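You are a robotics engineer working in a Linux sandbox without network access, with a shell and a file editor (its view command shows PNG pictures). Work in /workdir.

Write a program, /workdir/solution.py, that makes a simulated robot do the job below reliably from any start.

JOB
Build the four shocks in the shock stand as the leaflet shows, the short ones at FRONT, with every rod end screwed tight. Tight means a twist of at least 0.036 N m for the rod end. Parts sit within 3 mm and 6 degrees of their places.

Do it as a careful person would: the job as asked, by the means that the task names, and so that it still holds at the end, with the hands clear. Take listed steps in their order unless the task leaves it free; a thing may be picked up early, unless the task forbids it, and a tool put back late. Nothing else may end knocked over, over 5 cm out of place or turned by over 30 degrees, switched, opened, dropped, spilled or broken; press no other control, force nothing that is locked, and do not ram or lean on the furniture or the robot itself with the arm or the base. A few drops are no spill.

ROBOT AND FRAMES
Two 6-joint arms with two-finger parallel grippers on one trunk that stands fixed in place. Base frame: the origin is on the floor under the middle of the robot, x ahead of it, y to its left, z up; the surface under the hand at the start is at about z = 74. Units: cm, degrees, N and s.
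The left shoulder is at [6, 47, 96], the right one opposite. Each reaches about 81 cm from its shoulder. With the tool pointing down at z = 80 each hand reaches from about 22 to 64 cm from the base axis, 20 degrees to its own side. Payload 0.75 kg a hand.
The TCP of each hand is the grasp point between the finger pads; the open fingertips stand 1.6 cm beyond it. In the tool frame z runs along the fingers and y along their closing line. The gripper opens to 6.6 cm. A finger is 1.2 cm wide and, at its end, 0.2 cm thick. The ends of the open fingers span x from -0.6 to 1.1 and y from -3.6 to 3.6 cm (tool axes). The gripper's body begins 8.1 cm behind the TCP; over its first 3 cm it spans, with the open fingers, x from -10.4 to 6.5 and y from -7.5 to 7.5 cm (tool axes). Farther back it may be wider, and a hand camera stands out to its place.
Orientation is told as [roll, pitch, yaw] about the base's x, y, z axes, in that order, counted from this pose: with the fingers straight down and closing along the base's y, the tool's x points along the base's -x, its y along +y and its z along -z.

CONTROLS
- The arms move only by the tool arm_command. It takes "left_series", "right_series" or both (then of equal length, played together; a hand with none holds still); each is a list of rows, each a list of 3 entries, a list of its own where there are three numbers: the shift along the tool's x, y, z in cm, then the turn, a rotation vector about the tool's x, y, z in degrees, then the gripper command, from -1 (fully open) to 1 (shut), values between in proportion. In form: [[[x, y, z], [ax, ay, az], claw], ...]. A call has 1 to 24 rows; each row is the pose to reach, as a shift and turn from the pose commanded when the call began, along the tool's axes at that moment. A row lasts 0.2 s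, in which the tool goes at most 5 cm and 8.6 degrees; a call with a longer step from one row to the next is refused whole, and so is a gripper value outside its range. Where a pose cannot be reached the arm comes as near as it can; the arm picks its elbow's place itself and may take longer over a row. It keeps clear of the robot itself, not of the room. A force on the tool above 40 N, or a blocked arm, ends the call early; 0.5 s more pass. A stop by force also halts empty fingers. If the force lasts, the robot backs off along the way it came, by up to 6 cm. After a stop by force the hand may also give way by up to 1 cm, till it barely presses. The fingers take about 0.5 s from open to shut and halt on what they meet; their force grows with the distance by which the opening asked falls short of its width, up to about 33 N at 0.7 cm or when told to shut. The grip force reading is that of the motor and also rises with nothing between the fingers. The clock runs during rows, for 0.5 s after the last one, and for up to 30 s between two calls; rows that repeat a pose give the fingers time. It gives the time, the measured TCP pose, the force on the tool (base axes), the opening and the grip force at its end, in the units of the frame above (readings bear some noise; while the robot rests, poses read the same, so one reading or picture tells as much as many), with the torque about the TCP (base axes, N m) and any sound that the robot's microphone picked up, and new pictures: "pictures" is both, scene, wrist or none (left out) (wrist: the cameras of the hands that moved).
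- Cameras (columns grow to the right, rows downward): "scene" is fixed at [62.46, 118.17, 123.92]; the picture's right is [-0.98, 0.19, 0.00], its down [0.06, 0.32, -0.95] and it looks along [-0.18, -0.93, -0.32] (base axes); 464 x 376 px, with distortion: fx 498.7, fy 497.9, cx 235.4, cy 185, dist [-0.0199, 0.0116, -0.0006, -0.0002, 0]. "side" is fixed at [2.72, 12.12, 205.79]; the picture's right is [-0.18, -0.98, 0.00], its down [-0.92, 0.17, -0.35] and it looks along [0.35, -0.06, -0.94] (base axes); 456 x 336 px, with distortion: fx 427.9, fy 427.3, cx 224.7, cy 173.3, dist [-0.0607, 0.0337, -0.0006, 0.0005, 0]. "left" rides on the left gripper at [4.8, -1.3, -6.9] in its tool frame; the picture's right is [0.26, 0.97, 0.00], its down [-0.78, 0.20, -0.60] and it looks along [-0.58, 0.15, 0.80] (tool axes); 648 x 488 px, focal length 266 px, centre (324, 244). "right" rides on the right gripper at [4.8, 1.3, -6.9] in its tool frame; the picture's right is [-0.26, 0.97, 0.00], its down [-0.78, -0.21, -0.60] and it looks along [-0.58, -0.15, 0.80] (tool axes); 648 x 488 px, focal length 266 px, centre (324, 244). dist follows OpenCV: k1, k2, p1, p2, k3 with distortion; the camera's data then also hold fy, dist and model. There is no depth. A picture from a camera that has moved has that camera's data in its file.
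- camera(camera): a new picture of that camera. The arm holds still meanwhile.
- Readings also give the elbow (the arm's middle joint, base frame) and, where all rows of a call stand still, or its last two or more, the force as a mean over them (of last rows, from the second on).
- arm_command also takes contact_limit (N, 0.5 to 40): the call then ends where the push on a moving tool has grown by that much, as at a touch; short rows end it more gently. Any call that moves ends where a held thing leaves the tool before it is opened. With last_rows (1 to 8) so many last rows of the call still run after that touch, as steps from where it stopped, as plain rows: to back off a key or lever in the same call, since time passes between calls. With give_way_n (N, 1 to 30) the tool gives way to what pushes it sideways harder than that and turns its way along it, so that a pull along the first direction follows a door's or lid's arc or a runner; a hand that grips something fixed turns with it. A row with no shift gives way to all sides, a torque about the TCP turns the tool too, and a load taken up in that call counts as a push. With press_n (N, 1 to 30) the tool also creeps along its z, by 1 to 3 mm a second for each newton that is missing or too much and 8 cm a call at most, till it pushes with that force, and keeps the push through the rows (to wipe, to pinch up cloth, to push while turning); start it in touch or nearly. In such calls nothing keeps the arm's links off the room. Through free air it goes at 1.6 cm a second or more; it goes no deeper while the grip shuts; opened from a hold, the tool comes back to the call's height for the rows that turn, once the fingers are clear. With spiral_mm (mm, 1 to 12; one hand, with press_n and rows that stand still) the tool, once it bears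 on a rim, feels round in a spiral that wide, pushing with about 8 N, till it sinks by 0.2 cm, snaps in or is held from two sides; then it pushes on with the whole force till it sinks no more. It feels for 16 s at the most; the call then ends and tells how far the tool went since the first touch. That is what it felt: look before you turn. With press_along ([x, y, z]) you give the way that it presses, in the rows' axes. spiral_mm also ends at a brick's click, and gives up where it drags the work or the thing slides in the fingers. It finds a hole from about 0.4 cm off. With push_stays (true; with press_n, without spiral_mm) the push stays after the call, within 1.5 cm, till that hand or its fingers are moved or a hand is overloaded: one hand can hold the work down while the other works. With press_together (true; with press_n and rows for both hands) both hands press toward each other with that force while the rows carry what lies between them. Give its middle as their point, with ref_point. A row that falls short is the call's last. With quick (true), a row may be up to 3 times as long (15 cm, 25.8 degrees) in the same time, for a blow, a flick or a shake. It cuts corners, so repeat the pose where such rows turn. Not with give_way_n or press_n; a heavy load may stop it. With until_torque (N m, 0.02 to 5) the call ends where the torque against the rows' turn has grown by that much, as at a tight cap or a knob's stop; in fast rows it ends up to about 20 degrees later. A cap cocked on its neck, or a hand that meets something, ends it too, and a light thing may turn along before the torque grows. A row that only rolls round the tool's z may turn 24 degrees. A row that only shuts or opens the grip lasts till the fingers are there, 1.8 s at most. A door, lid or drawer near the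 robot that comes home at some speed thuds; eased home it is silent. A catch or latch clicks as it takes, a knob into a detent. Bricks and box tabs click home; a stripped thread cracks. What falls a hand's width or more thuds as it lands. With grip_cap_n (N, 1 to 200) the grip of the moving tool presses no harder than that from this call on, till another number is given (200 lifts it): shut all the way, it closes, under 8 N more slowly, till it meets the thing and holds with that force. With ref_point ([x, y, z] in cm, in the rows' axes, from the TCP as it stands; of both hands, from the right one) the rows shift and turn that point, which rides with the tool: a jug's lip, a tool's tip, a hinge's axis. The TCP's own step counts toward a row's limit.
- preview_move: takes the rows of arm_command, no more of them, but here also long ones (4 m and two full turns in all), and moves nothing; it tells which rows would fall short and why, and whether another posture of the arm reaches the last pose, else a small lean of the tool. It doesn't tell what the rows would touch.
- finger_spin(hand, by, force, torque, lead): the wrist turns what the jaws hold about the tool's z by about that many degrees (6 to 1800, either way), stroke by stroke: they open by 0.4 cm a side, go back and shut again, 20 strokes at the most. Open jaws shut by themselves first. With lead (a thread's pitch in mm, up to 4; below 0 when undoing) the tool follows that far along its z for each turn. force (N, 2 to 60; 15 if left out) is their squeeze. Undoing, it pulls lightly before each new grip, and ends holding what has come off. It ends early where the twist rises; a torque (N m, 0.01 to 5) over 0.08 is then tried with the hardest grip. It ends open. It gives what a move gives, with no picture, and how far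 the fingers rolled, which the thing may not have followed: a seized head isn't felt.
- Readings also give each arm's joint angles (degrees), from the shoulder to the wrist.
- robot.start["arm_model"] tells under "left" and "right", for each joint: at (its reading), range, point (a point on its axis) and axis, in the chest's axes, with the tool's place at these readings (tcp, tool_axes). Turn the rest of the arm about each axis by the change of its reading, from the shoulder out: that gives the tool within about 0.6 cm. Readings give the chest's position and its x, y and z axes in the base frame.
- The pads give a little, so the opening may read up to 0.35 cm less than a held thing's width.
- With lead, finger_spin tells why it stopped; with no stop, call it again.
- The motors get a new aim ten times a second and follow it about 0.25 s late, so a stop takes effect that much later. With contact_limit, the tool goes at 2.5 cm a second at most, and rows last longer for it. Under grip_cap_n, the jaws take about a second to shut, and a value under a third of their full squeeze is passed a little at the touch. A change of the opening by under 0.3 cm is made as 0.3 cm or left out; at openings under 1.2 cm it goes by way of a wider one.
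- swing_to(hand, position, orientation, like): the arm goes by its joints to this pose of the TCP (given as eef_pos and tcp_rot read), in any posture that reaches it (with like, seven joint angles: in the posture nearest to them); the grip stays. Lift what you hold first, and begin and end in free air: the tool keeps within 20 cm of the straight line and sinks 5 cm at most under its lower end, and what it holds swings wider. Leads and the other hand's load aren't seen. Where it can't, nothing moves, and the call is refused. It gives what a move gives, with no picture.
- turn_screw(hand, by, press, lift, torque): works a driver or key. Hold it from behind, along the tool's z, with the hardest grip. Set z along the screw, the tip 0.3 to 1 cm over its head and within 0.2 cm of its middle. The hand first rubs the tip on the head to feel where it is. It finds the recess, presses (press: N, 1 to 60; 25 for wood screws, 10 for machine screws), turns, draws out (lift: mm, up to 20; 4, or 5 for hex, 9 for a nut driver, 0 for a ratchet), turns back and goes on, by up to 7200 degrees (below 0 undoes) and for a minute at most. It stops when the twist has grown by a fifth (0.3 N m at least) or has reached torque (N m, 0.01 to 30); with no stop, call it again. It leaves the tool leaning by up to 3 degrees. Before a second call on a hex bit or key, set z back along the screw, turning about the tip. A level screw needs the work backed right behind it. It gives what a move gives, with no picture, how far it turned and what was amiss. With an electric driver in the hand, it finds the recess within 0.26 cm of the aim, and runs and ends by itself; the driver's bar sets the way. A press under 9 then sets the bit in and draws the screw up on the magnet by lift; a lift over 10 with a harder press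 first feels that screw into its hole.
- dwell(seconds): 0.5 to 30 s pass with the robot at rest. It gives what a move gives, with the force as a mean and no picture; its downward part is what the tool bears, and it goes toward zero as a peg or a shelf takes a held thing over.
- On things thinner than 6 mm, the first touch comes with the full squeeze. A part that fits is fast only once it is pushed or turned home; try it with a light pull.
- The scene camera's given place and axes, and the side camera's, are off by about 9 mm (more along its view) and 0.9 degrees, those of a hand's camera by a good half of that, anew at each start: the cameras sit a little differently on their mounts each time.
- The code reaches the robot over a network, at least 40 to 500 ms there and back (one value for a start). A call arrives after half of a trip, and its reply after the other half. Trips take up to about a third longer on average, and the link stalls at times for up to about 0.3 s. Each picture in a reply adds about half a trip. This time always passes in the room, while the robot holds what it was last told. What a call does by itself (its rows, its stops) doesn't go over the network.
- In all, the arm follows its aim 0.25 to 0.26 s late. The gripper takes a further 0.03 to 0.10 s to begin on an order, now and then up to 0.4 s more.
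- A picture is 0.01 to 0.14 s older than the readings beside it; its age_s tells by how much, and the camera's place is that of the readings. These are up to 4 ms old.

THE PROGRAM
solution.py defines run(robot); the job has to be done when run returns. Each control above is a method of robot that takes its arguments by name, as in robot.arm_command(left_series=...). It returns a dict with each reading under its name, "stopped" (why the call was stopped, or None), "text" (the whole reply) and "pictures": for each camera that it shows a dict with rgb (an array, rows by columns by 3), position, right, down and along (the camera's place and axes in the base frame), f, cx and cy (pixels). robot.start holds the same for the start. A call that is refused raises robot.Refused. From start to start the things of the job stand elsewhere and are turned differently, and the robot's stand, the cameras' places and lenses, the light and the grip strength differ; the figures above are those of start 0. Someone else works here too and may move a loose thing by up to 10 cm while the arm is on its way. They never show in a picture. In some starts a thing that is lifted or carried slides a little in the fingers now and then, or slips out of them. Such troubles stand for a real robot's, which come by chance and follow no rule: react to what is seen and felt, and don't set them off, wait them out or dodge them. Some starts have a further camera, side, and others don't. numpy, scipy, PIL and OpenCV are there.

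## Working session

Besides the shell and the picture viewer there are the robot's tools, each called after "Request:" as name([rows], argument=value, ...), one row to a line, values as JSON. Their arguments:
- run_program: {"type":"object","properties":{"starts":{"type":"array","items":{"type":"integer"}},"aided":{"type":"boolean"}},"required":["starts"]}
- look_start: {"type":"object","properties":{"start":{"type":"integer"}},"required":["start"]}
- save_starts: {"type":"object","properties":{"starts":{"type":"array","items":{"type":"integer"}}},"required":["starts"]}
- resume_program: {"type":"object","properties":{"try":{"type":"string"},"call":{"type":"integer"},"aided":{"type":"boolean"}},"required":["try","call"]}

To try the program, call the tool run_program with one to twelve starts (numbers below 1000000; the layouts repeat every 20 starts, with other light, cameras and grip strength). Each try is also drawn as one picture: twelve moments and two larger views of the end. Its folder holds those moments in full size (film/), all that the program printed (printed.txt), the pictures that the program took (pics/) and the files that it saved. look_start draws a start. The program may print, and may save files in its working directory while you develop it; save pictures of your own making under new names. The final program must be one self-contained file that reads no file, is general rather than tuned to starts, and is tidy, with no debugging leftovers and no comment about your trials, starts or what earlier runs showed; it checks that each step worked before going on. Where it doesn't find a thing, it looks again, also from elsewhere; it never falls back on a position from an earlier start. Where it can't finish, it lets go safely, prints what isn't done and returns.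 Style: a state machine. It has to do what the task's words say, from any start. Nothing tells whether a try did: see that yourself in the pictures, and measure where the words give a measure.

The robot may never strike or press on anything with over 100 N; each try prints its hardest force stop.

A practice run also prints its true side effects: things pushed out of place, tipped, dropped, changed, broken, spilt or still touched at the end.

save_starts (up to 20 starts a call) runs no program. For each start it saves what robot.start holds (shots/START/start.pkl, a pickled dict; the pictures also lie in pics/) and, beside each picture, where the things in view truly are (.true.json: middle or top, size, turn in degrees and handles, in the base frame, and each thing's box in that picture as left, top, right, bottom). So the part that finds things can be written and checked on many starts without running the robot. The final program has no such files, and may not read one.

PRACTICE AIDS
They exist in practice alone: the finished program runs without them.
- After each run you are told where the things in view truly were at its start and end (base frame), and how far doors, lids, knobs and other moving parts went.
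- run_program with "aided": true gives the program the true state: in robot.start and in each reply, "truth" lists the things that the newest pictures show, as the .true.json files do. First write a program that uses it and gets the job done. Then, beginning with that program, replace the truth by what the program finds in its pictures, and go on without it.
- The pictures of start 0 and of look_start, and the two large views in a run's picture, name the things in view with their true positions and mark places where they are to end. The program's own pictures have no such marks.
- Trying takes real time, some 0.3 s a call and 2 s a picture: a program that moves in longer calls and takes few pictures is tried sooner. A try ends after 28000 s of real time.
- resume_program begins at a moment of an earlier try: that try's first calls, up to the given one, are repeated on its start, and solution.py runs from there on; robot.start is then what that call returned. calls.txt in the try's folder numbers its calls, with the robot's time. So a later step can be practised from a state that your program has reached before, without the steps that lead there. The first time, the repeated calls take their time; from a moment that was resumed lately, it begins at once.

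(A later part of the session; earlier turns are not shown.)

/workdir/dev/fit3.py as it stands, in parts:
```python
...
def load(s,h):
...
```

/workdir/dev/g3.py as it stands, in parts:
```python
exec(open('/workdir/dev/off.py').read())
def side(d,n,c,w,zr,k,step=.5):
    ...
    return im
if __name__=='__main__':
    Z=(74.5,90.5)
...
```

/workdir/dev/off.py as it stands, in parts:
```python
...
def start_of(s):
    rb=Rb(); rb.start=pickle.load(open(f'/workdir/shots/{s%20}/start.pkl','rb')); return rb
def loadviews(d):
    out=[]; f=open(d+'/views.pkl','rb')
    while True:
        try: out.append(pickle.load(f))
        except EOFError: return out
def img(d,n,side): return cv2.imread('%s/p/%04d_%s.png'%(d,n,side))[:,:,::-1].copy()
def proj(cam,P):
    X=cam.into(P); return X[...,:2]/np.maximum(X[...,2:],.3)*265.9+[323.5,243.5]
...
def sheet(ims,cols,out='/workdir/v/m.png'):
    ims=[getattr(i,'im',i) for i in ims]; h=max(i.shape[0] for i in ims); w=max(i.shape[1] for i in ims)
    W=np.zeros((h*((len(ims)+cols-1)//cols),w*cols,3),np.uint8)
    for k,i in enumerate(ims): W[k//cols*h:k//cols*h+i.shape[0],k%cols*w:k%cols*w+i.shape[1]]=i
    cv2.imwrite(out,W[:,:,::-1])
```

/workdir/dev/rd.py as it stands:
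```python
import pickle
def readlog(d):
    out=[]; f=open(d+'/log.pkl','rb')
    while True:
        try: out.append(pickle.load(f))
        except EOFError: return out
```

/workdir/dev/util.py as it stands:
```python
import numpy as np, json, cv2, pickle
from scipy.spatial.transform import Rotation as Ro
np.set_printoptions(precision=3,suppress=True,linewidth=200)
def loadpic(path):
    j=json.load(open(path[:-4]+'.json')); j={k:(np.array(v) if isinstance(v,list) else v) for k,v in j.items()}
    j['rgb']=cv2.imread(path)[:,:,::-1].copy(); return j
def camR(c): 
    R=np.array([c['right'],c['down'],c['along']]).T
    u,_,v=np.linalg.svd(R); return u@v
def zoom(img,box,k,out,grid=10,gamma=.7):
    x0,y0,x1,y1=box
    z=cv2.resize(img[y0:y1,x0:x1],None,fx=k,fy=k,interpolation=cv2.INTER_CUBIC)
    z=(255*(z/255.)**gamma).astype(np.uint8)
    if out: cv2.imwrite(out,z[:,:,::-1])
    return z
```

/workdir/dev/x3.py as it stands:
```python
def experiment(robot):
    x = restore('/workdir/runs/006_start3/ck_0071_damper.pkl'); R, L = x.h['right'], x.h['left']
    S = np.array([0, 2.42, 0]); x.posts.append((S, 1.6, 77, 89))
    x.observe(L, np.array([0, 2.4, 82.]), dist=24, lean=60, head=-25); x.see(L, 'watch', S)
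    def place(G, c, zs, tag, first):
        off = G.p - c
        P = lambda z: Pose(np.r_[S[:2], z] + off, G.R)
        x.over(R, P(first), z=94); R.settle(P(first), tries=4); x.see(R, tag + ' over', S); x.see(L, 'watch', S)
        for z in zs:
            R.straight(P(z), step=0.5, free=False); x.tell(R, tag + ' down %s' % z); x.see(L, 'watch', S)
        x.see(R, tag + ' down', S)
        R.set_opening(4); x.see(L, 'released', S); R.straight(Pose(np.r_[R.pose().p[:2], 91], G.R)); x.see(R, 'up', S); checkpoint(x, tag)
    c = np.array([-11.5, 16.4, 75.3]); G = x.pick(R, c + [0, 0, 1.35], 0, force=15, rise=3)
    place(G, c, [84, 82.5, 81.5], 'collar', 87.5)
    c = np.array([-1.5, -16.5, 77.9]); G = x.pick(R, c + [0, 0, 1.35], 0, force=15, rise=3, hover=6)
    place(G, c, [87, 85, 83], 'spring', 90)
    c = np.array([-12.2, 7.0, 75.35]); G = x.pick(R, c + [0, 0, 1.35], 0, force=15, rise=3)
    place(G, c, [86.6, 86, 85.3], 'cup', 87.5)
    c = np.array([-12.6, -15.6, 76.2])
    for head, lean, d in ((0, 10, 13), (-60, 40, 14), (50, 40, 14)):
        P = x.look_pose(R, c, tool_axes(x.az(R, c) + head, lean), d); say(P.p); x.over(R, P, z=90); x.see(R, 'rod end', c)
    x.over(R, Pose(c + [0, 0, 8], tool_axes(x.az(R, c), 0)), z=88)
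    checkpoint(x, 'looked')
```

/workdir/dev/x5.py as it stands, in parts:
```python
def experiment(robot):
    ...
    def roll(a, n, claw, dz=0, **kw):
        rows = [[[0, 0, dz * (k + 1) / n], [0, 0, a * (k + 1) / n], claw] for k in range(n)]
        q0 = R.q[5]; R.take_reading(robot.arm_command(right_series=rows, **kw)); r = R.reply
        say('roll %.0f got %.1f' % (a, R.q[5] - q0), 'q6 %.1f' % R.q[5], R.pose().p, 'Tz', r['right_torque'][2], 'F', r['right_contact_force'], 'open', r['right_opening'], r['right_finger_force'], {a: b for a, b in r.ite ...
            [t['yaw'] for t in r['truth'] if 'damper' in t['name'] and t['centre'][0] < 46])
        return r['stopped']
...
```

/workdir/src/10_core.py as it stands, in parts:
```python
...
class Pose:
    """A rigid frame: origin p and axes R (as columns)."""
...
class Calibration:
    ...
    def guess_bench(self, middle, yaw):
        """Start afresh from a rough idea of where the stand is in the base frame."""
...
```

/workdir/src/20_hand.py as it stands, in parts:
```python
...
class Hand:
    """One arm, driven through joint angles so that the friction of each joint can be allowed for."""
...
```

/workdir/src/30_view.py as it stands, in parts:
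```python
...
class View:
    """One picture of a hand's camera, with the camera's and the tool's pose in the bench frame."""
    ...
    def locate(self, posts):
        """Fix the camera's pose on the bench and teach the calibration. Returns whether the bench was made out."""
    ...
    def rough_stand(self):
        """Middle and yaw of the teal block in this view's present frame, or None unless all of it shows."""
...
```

View /workdir/v/m.png

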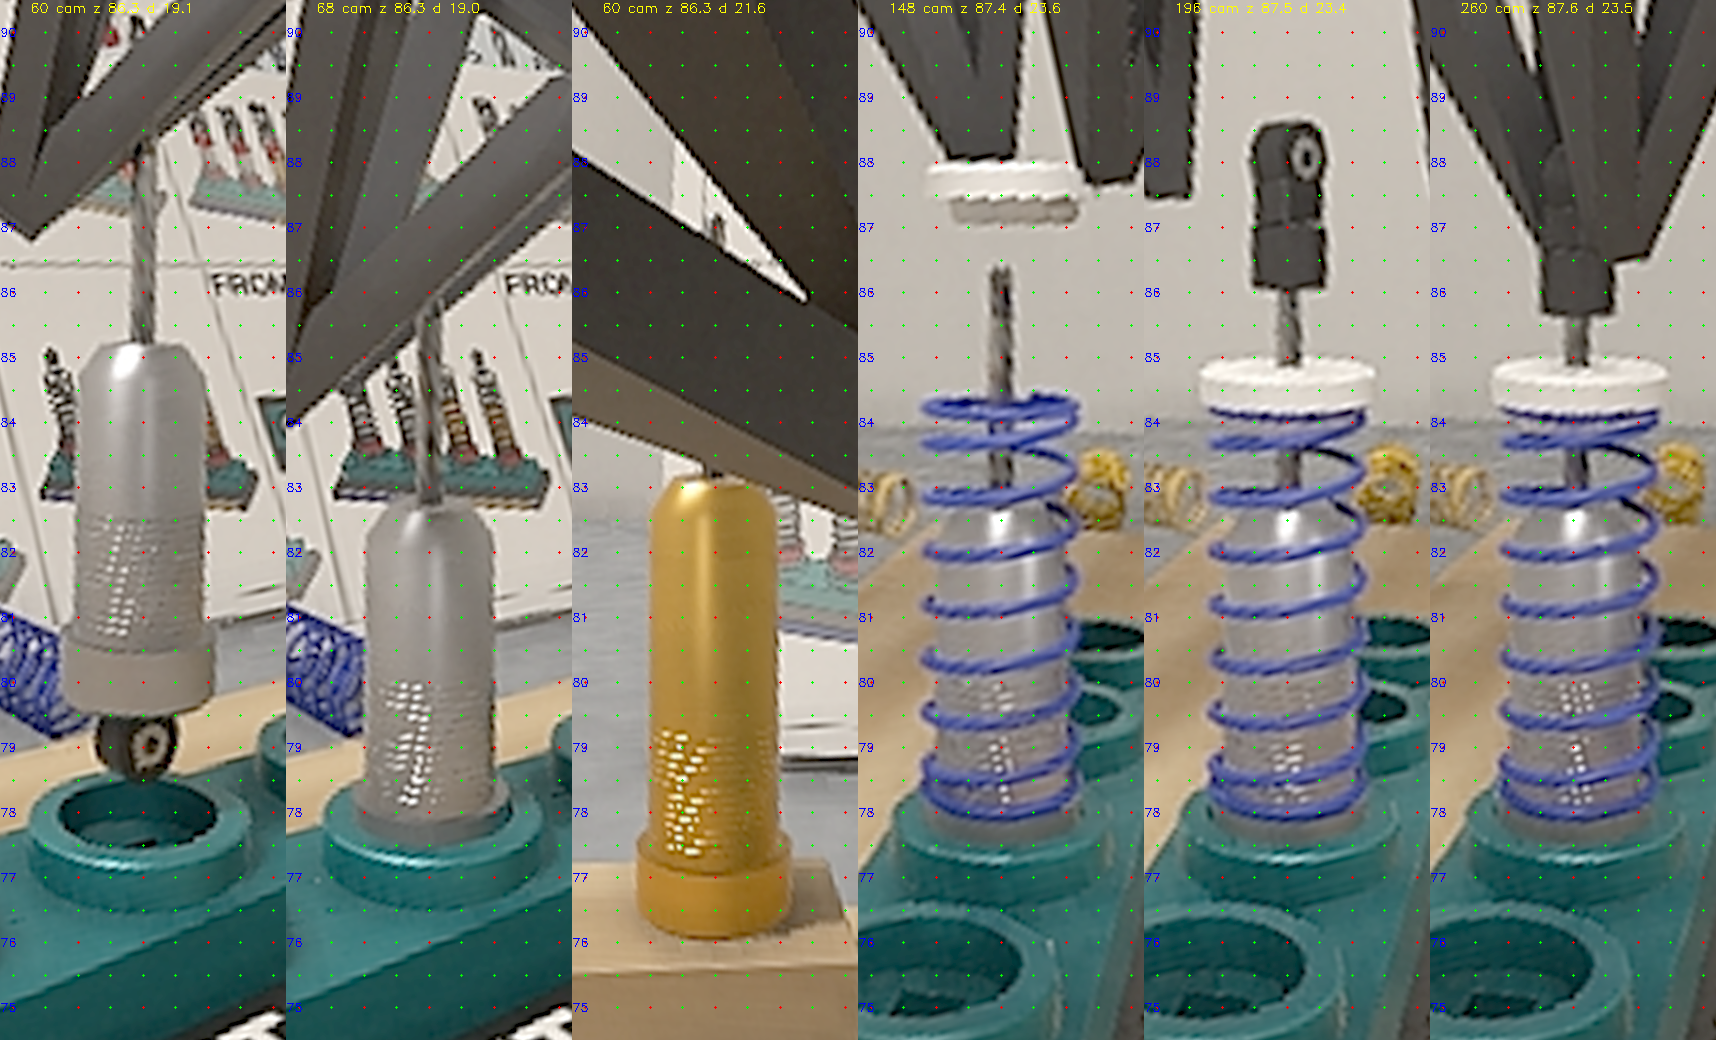

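```bash
cd /workdir; cat > dev/g4.py <<'EOF'
exec(open('/workdir/dev/off.py').read())
def top(im,cam,z,xr,yr,k,step=1,lab=''):
    y,x=np.meshgrid(np.arange(yr[1],yr[0],-1/k),np.arange(xr[1],xr[0],-1/k))
    uv=proj(cam,np.stack([x,y,0*x+z],-1)).astype(np.float32)
    im=cv2.remap(im,uv[...,0],uv[...,1],cv2.INTER_CUBIC); im=(255*(im/255.)**.8).astype(np.uint8)
    for a in np.arange(np.ceil(xr[0]/step)*step,xr[1],step):
        for b in np.arange(np.ceil(yr[0]/step)*step,yr[1],step): cv2.circle(im,(int((yr[1]-b)*k),int((xr[1]-a)*k)),1,(0,255,0) if a%(5*step) or b%(5*step) else (255,0,0),-1)
        cv2.putText(im,'%d'%a,(0,int((xr[1]-a)*k)+4),0,.35,(0,0,255))
    for b in np.arange(np.ceil(yr[0]/step)*step,yr[1],step*2): cv2.putText(im,'%d'%b,(int((yr[1]-b)*k)-5,im.shape[0]-3),0,.35,(0,0,255))
    cv2.putText(im,lab,(30,12),0,.45,(255,255,0))
    return im
if __name__=='__main__':
    d='/workdir/runs/006_start3'; V={v['n']:v for v in loadviews(d)}; I=[]
    for n in (46,48): I.append(top(img(d,n,V[n]['side']),Pose(V[n]['p'],V[n]['R']),76.55,(2,11),(7,34),45))
    sheet(I,1,'/workdir/v/n.png')
    I=[]
    for s in range(20):
        st=start_of(s).start; T=json.load(open(glob.glob(f'/workdir/shots/{s}/pics/*right.true.json')[0]))['things'] if (json:=__import__('json')) else 0
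        d0=min([t['centre'] for t in T if 'damper' in t['name']],key=lambda c:c[1])
        I.append(cv2.resize(st['pictures']['scene']['rgb'][70:330,30:330],None,fx=1,fy=1))
    sheet(I,5)
EOF
python3 dev/g4.py
```

```text
(no output)
```

View /workdir/v/n.png

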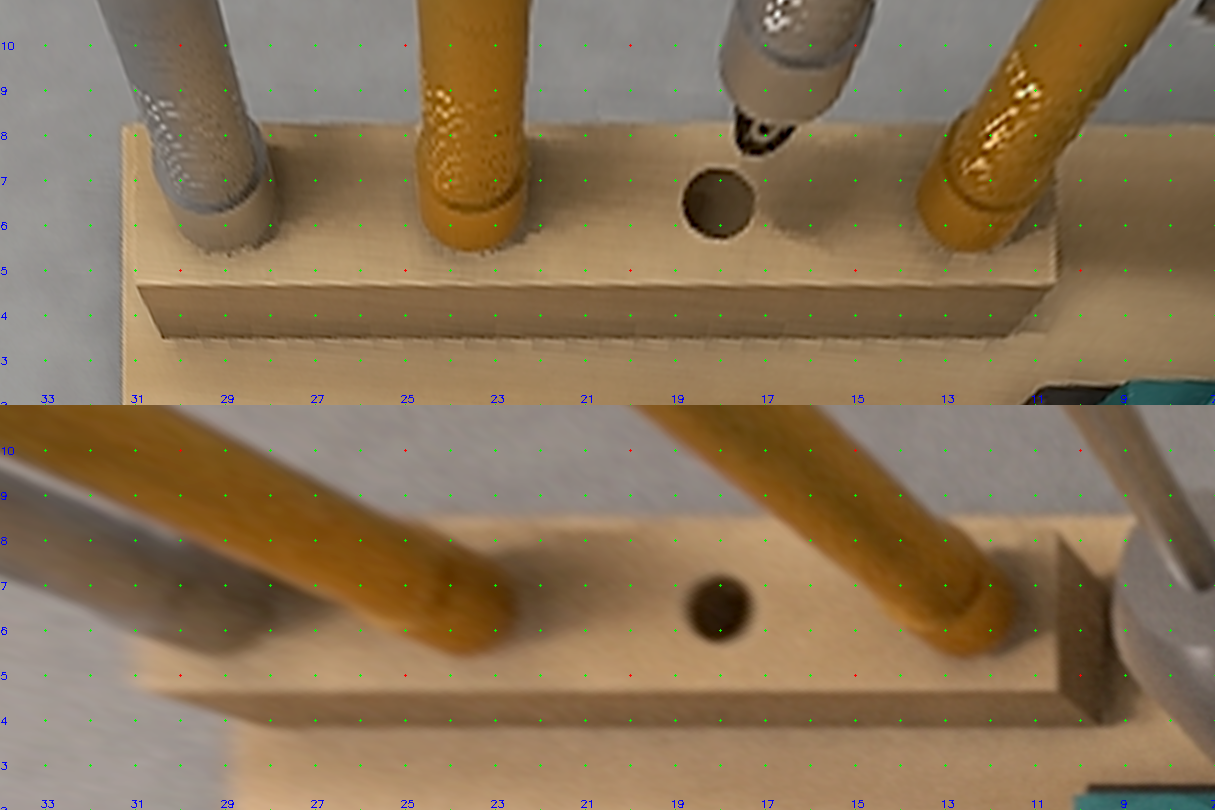

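View /workdir/v/m.png

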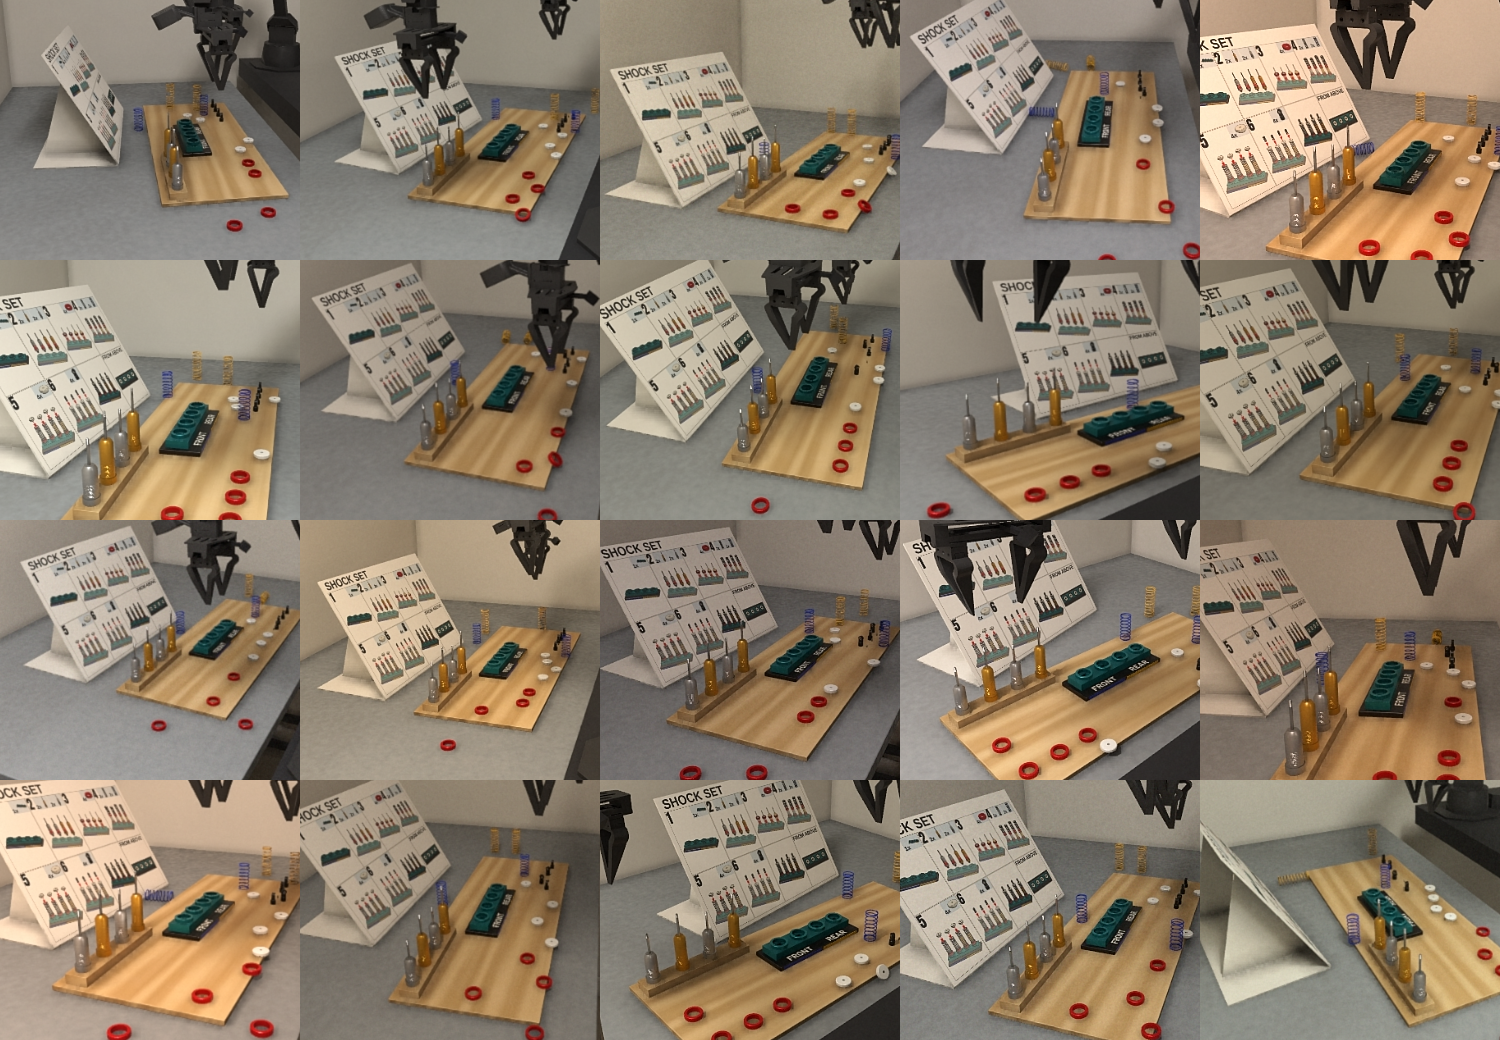

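```bash
cd /workdir; cat > dev/g5.py <<'EOF'
__name__='x'
exec(open('/workdir/dev/g4.py').read())
from util import loadpic
I=[]
for s in range(20):
    rb=start_of(s); h=Hand(rb,'right'); pic=rb.start['pictures']['right']
    o=View(h,pic).rough_stand()
    if o is None: print(s,'none'); I.append(pic['rgb'][::2,::2]); continue
    h.calibration.guess_bench(*o); v=View(h,pic); ok=v.locate([]); print(s,o,ok,getattr(v,'fit',0))
    I.append(top(pic['rgb'],v.camera,74,(-28,30),(-45,35),4.6,5,str(s)))
sheet(I,4)
EOF
python3 dev/g5.py
```

```text
0 (array([44.418, -2.462]), -3.2940292358398438) True (210, 0.8713692946058091)
1 none
2 (array([ 50.493, -22.795]), -0.6199111938476562) True (207, 0.7472924187725631)
3 (array([ 44.142, -13.677]), 4.452867031097412) True (207, 0.7961538461538461)
4 (array([42.04 , -5.419]), -3.3140411376953125) True (192, 0.6981818181818182)
5 (array([44.348, -7.035]), -6.380638122558594) True (182, 0.8544600938967136)
6 (array([ 47.727, -15.155]), -1.862579345703125) True (209, 0.7037037037037037)
7 (array([44.673, -6.213]), -1.7989730834960938) True (208, 0.8524590163934426)
8 (array([ 50.54 , -21.928]), 2.339221477508545) True (158, 0.8729281767955801)
9 (array([45.597, -8.037]), 2.9348628520965576) True (233, 0.8262411347517731)
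10 (array([49.011, -0.52 ]), -2.8239974975585938) True (186, 0.6413793103448275)
11 (array([44.327, -7.313]), -3.547515869140625) True (191, 0.8761467889908257)
12 (array([ 49.997, -11.245]), 4.36735200881958) True (207, 0.6764705882352942)
13 (array([44.201, -6.45 ]), 1.6862252950668335) True (181, 0.9141414141414141)
14 none
15 none
16 (array([46.398, -6.845]), 1.956654667854309) True (227, 0.7027863777089783)
17 (array([44.405, -6.07 ]), -3.6555862426757812) True (241, 0.7215568862275449)
18 none
19 none
```

View /workdir/v/m.png

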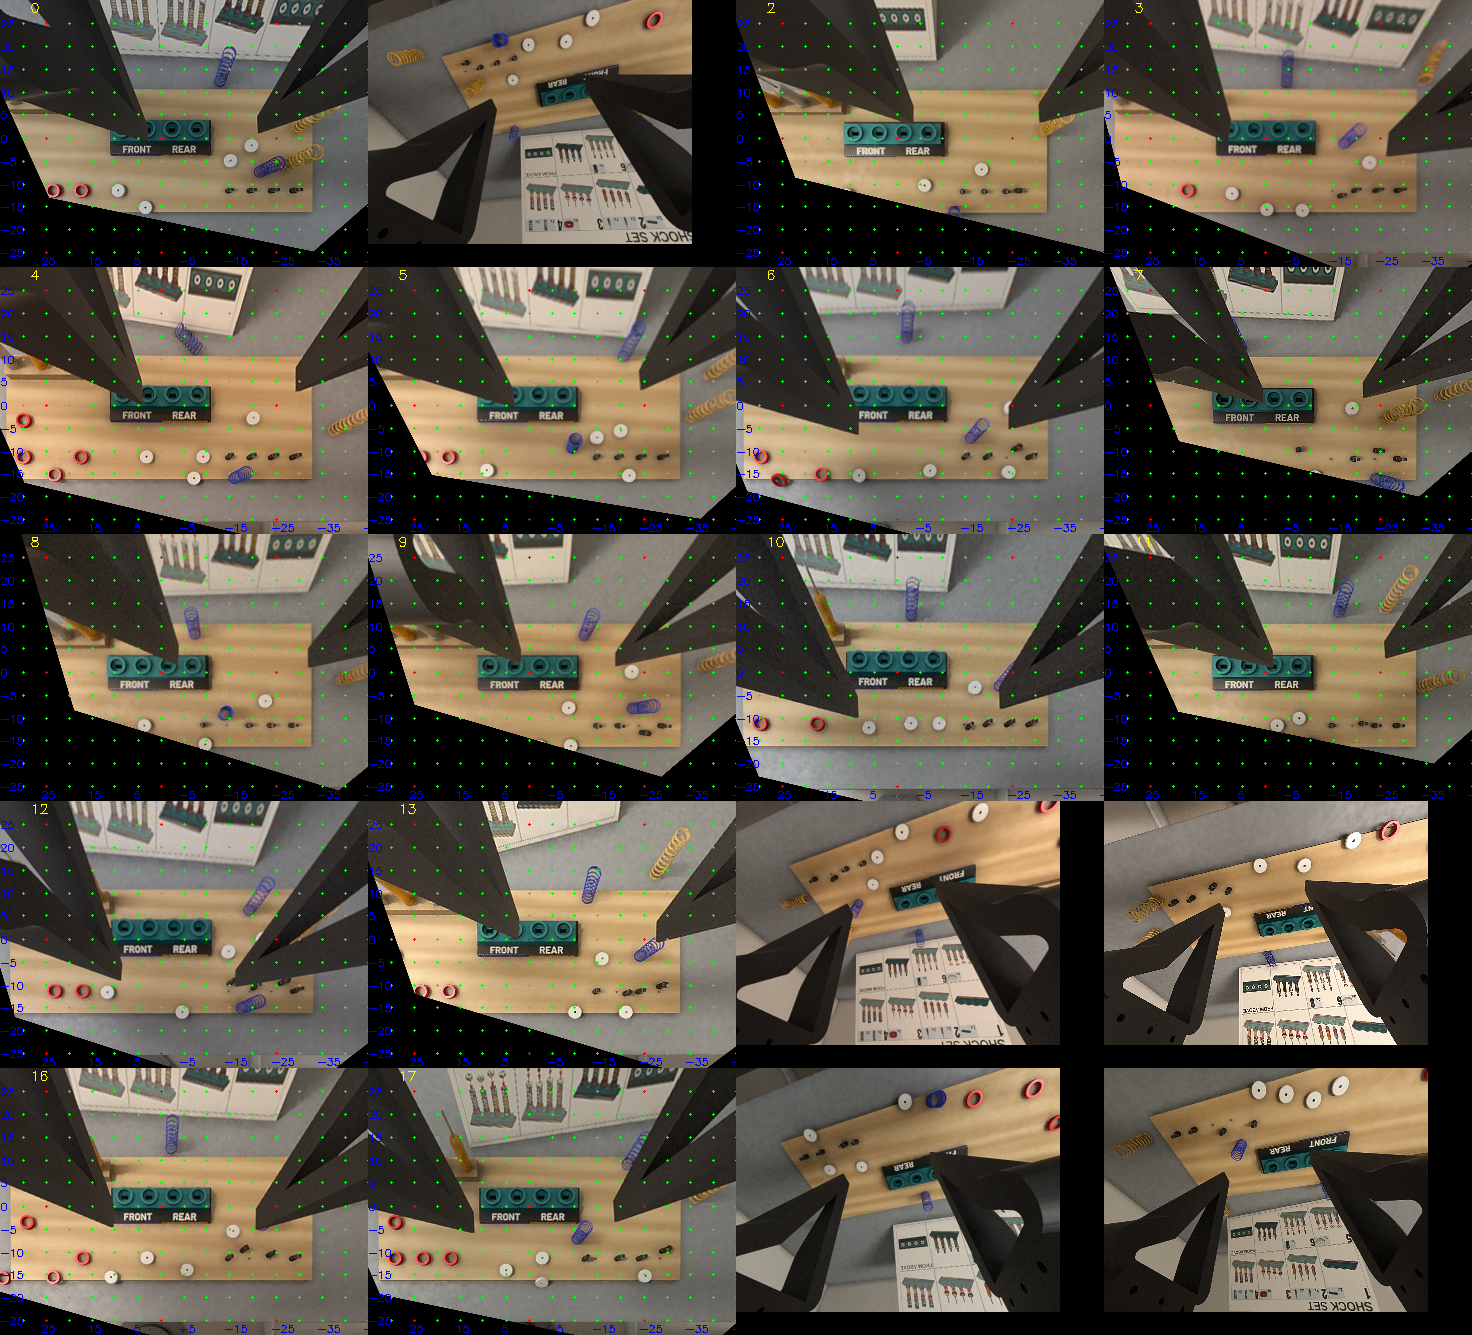

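```bash
cd /workdir; ls; ls dev src; wc -l src/* dev/*.py; cat build.py
```

```text
build.py
dev
pics
runs
shots
solution.py
src
start0
v
dev:
D.pkl
D2.pkl
base.py
col1.py
e1.py
e2.py
e3.py
fit0.py
fit1.py
fit2.py
fit3.py
g1.py
g2.py
g3.py
g4.py
g5.py
grip.pkl
kin.py
kin0.py
log.py
mont.py
off.py
plot.py
rd.py
t_core.py
util.py
x1.py
x2.py
x3.py
x4.py
x5.py
xlib.py

src:
10_core.py
20_hand.py
30_view.py
  264 src/10_core.py
  133 src/20_hand.py
  225 src/30_view.py
   72 dev/base.py
    9 dev/col1.py
   19 dev/e1.py
   22 dev/e2.py
   39 dev/e3.py
  109 dev/fit0.py
   28 dev/fit1.py
   31 dev/fit2.py
   37 dev/fit3.py
   10 dev/g1.py
   15 dev/g2.py
   14 dev/g3.py
   21 dev/g4.py
   11 dev/g5.py
   26 dev/kin.py
   10 dev/kin0.py
   54 dev/log.py
   17 dev/mont.py
   30 dev/off.py
   21 dev/plot.py
    6 dev/rd.py
   23 dev/t_core.py
   15 dev/util.py
   24 dev/x1.py
   15 dev/x2.py
   23 dev/x3.py
   17 dev/x4.py
   20 dev/x5.py
   75 dev/xlib.py
 1435 total
#!/usr/bin/env python3
"""build.py            -> final solution.py (src only)
   build.py dev/x.py.. -> src + dev/log.py + the given files"""
import sys, glob
files = sorted(glob.glob('/workdir/src/[0-9]*.py'))
extra = [a for a in sys.argv[1:] if a.endswith('.py')]
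sets = [a for a in sys.argv[1:] if '=' in a]
text = ''.join(open(f).read() for f in files)
if len(sys.argv) > 1:
    text += '\n\n' + open('/workdir/dev/log.py').read() + '\n' + '\n'.join(sets) + '\n' + ''.join('\n' + open(f).read() for f in extra)
compile(text, 'solution.py', 'exec')
open('/workdir/solution.py', 'w').write(text)
print(len(text.splitlines()), 'lines')
```

```bash
cd /workdir; cat src/10_core.py
```

```text
import cv2
import numpy as np

cv2.setNumThreads(1)

# Lengths are in cm and angles in degrees. The bench frame has its origin under the middle of the row of sockets,
# y along the row toward FRONT, x away from the lettering, and z as in the base frame.
UP = np.array([0.0, 0.0, 1.0])
TABLE_Z = 74.0
BOARD = np.array([[-16.0, -32.0, TABLE_Z], [9.96, 32.0, 74.9]])
PLATE = np.array([[-4.16, -10.29, 74.9], [2.9, 10.29, 75.95]])
BLOCK = np.array([[-2.0, -9.61, 75.95], [2.01, 9.61, 77.32]])
RACK = np.array([[4.6, 10.3, 74.9], [8.4, 31.2, 76.6]])
SOCKET_Y = (7.2, 2.4, -2.4, -7.2)
RING_IN, RING_OUT, RING_Z = 1.225, 1.665, 78.04


class Trouble(Exception):
    """A step did not come off; the state machine decides how to go on."""


# ---------------------------------------------------------------------------------------------------------------------
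# Geometry
# ---------------------------------------------------------------------------------------------------------------------

def norm(v, **kw):
    return np.linalg.norm(v, **kw)


def unit(v):
    return np.asarray(v, float) / max(norm(v), 1e-12)


def wrap(angle, period=360.0):
    return (angle + period / 2) % period - period / 2


def bearing(v):
    return np.degrees(np.arctan2(v[1], v[0]))


def between(a, b):
    return np.degrees(np.arccos(np.clip(unit(a) @ unit(b), -1, 1)))


def turn(v):
    """Rotation matrix of a rotation vector."""
    return cv2.Rodrigues(np.radians(np.asarray(v, float)))[0]


def turn_of(R):
    """Rotation vector of a rotation matrix."""
    v = np.array([R[2, 1] - R[1, 2], R[0, 2] - R[2, 0], R[1, 0] - R[0, 1]]) / 2
    s, c = norm(v), (np.trace(R) - 1) / 2
    if c < -0.99:
        return np.degrees(cv2.Rodrigues(R)[0].ravel())
    return np.degrees(v * (np.arctan2(s, c) / s if s > 1e-9 else 1.0))


def turn_onto(a, b):
    """The least rotation that takes direction a to direction b."""
    axis = np.cross(a, b)
    return turn(unit(axis if norm(axis) > 1e-9 else across(a)[0]) * between(a, b))


def across(axis):
    """Two unit vectors square to the axis and to each other."""
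    u = unit(np.cross(axis, UP if abs(axis[2]) < 0.9 else [0.0, 1.0, 0.0]))
    return u, np.cross(axis, u)


def rot_y(angle):
    c, s = np.cos(np.radians(angle)), np.sin(np.radians(angle))
    return np.array([[c, 0, s], [0, 1, 0], [-s, 0, c]])


def rot_z(angle):
    c, s = np.cos(np.radians(angle)), np.sin(np.radians(angle))
    return np.array([[c, -s, 0], [s, c, 0], [0, 0, 1]])


def squared_up(M):
    u, _, v = np.linalg.svd(M)
    return u @ v


def tool_axes(heading, lean):
    """Fingers down with a level closing line. The camera looks toward the heading; the fingers lean that way."""
    return rot_z(heading) @ rot_y(180.0 - lean)


class Pose:
    """A rigid frame: origin p and axes R (as columns)."""

    def __init__(self, p, R):
        self.p, self.R = np.array(p, float), R

    def __matmul__(self, other):
        return Pose(self.p + self.R @ other.p, self.R @ other.R)

    def inverse(self):
        return Pose(-self.R.T @ self.p, self.R.T)

    def out_of(self, points):
        return self.p + np.asarray(points) @ self.R.T

    def into(self, points):
        return (np.asarray(points) - self.p) @ self.R

    def shifted(self, shift):
        return Pose(self.p + shift, self.R)

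    def nudged(self, d):
        return Pose(self.p + d[:3], turn(d[3:]) @ self.R)

    def minus(self, other):
        return np.r_[self.p - other.p, turn_of(self.R @ other.R.T)]

    def turned_about(self, point, R):
        return Pose(point + R @ (self.p - point), R @ self.R)

    def line_to(self, goal, step, turn_step=6.0):
        d = goal.minus(self)
        n = int(max(1, np.ceil(norm(d[:3]) / step), np.ceil(norm(d[3:]) / turn_step)))
        return [self.nudged(d * k / n) for k in range(1, n + 1)]


# ---------------------------------------------------------------------------------------------------------------------
# Arm kinematics and their calibration
# ---------------------------------------------------------------------------------------------------------------------

JOINTS = [0, 1, 3, 4, 5, 6]
TOOL_DOWN = np.diag([-1.0, 1.0, -1.0])


def read_pose(reading, side):
    roll, pitch, yaw = reading[side + "_tcp_rot"]
    return Pose(reading[side + "_eef_pos"], rot_z(yaw) @ rot_y(pitch) @ turn([roll, 0, 0]) @ TOOL_DOWN)


def given_camera(picture):
    return Pose(picture["position"], squared_up(np.array([picture[k] for k in ("right", "down", "along")]).T))


class Linkage:
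    """The arm as its motors read it: waist, shoulder, elbow and a spherical wrist."""

    def __init__(self, model, chest):
        points, at = np.array(model["point"]), model["at"]
        self.sign = np.sign(model["axis"][0][2])
        self.shoulder = points[1] + np.round(chest, 1)
        upper = points[3] - points[1]
        self.upper, self.fore = norm(upper), norm(points[5] - points[3])
        self.tool = norm(model["tcp"] - points[5])
        self.crank = np.degrees(np.arctan2(upper @ rot_z(self.sign * at[0])[:, 0], upper[2])) - at[1]
        self.limits = np.array(model["range"])[JOINTS]

    def forward(self, q):
        waist = rot_z(self.sign * q[0])
        fore = waist @ rot_y(q[1] + q[2])
        R = fore @ rot_z(self.sign * q[3]) @ rot_y(q[4]) @ rot_z(self.sign * q[5])
        elbow = self.shoulder + waist @ rot_y(q[1] + self.crank)[:, 2] * self.upper
        return Pose(elbow + fore[:, 2] * self.fore + R[:, 2] * self.tool, R)

    def inverse(self, pose):
        """Joint angles with the elbow up, or None where the wrist is out of reach."""
        w = pose.p - pose.R[:, 2] * self.tool - self.shoulder
        c = (w @ w - self.upper ** 2 - self.fore ** 2) / (2 * self.upper * self.fore)
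        if abs(c) >= 1:
            return None
        bend = np.arccos(c)
        rise = np.arctan2(np.hypot(w[0], w[1]), w[2]) - np.arctan2(self.fore * np.sin(bend), self.upper + self.fore * c)
        waist, shoulder, elbow = bearing(w), np.degrees(rise) - self.crank, np.degrees(bend) + self.crank
        W = (rot_z(waist) @ rot_y(shoulder + elbow)).T @ pose.R
        return np.array([self.sign * waist, shoulder, elbow, self.sign * bearing(W[:2, 2]),
                         np.degrees(np.arccos(np.clip(W[2, 2], -1, 1))), self.sign * bearing([-W[2, 0], W[2, 1]])])

    def refined(self, q, pose, weight):
        """Joint angles that agree best with a coarse reading q and a reading of the tool's pose."""
        here = self.forward(q)
        J = np.array([self.forward(q + d).minus(here) for d in np.eye(6) * 0.01]).T / 0.01 * weight[:, None]
        return q + np.linalg.solve(J.T @ J + np.eye(6), J.T @ (pose.minus(here) * weight))


class Calibration:
    """Where the tool and its camera truly are in the bench frame for given motor angles, learned from pictures.

    The unknowns: the camera's seat (6), joint offsets (6), the shoulder's place and turn (6) and sag of two joints."""

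    SPREAD = np.r_[[0.5] * 3, [0.5] * 3, 1.5, 1.0, 1.0, 3.0, 2.5, 3.0, 2.0, 2.0, 0.6, 0.5, 0.5, 3.0, 0.4, 0.4]
    SCATTER = np.diag([0.02] * 3 + [0.04] * 3) ** 2

    def __init__(self, linkage, mount):
        self.linkage, self.mount = linkage, mount
        self.guess_bench(np.zeros(2), 0.0)

    def guess_bench(self, middle, yaw):
        """Start afresh from a rough idea of where the stand is in the base frame."""
        shoulder = self.linkage.shoulder
        self.prior = np.zeros(20)
        self.prior[12:15] = rot_z(-yaw) @ (shoulder - np.r_[middle, 0.0]) - shoulder
        self.prior[17] = -yaw
        self.x, self.cov = self.prior.copy(), np.diag(self.SPREAD ** 2)
        self.fixes, self.seat = [], None

    def _offsets(self, q, x):
        upper, fore = np.sin(np.radians([q[1] + self.linkage.crank, q[1] + q[2]]))
        return x[6:12] + np.array([0, x[18] * (upper + 0.6 * fore - 1.2), x[19] * (fore - 0.9), 0, 0, 0])

    def _base(self, x):
        R, shoulder = rot_z(x[17]) @ turn([x[15], x[16], 0]), self.linkage.shoulder
        return Pose(shoulder + x[12:15] - R @ shoulder, R)

    def shoulder(self):
        return self.linkage.shoulder + self.x[12:15]

    def tool(self, q, x=None):
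        x = self.x if x is None else x
        return self._base(x) @ self.linkage.forward(q + self._offsets(q, x))

    def lens(self, x=None):
        """The camera in the tool's frame."""
        x = self.x if x is None else x
        return self.mount.nudged(x[:6])

    def camera(self, q, x=None):
        return self.tool(q, x) @ self.lens(x)

    def joints(self, pose):
        q = self.linkage.inverse(self._base(self.x).inverse() @ pose)
        return None if q is None else q - self._offsets(q - self.x[6:12], self.x)

    def _slopes(self, q):
        here = self.camera(q)
        return np.array([self.camera(q, self.x + d).minus(here) for d in np.eye(20) * 0.01]).T / 0.01

    def camera_doubt(self, q):
        J = self._slopes(q)
        return J @ self.cov @ J.T + self.SCATTER

    def learn(self, q, camera, information):
        """Take in one camera pose measured against the bench."""
        H = information
        self.fixes.append([q, camera, H - H @ np.linalg.solve(H + np.linalg.inv(self.SCATTER), H), self._slopes(q)])
        del self.fixes[20:-40]
        for _ in range(3):
            self._solve(relinearise=len(self.fixes) < 12)

    def _solve(self, relinearise):
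        H = np.diag(self.SPREAD ** -2.0)
        g = H @ (self.x - self.prior)
        if self.seat is not None:
            H[:3, :3] += self.seat[1]
            g[:3] += self.seat[1] @ (self.x[:3] - self.seat[0])
        for fix in self.fixes:
            if relinearise:
                fix[3] = self._slopes(fix[0])
            q, camera, W, J = fix
            r = self.camera(q).minus(camera)
            weight = 1 / (1 + r @ W @ r / 20) if len(self.fixes) > 5 and fix is not self.fixes[-1] else 1.0
            H += weight * J.T @ W @ J
            g += weight * J.T @ W @ r
        self.cov = np.linalg.inv(H)
        self.x = self.x - self.cov @ g
```

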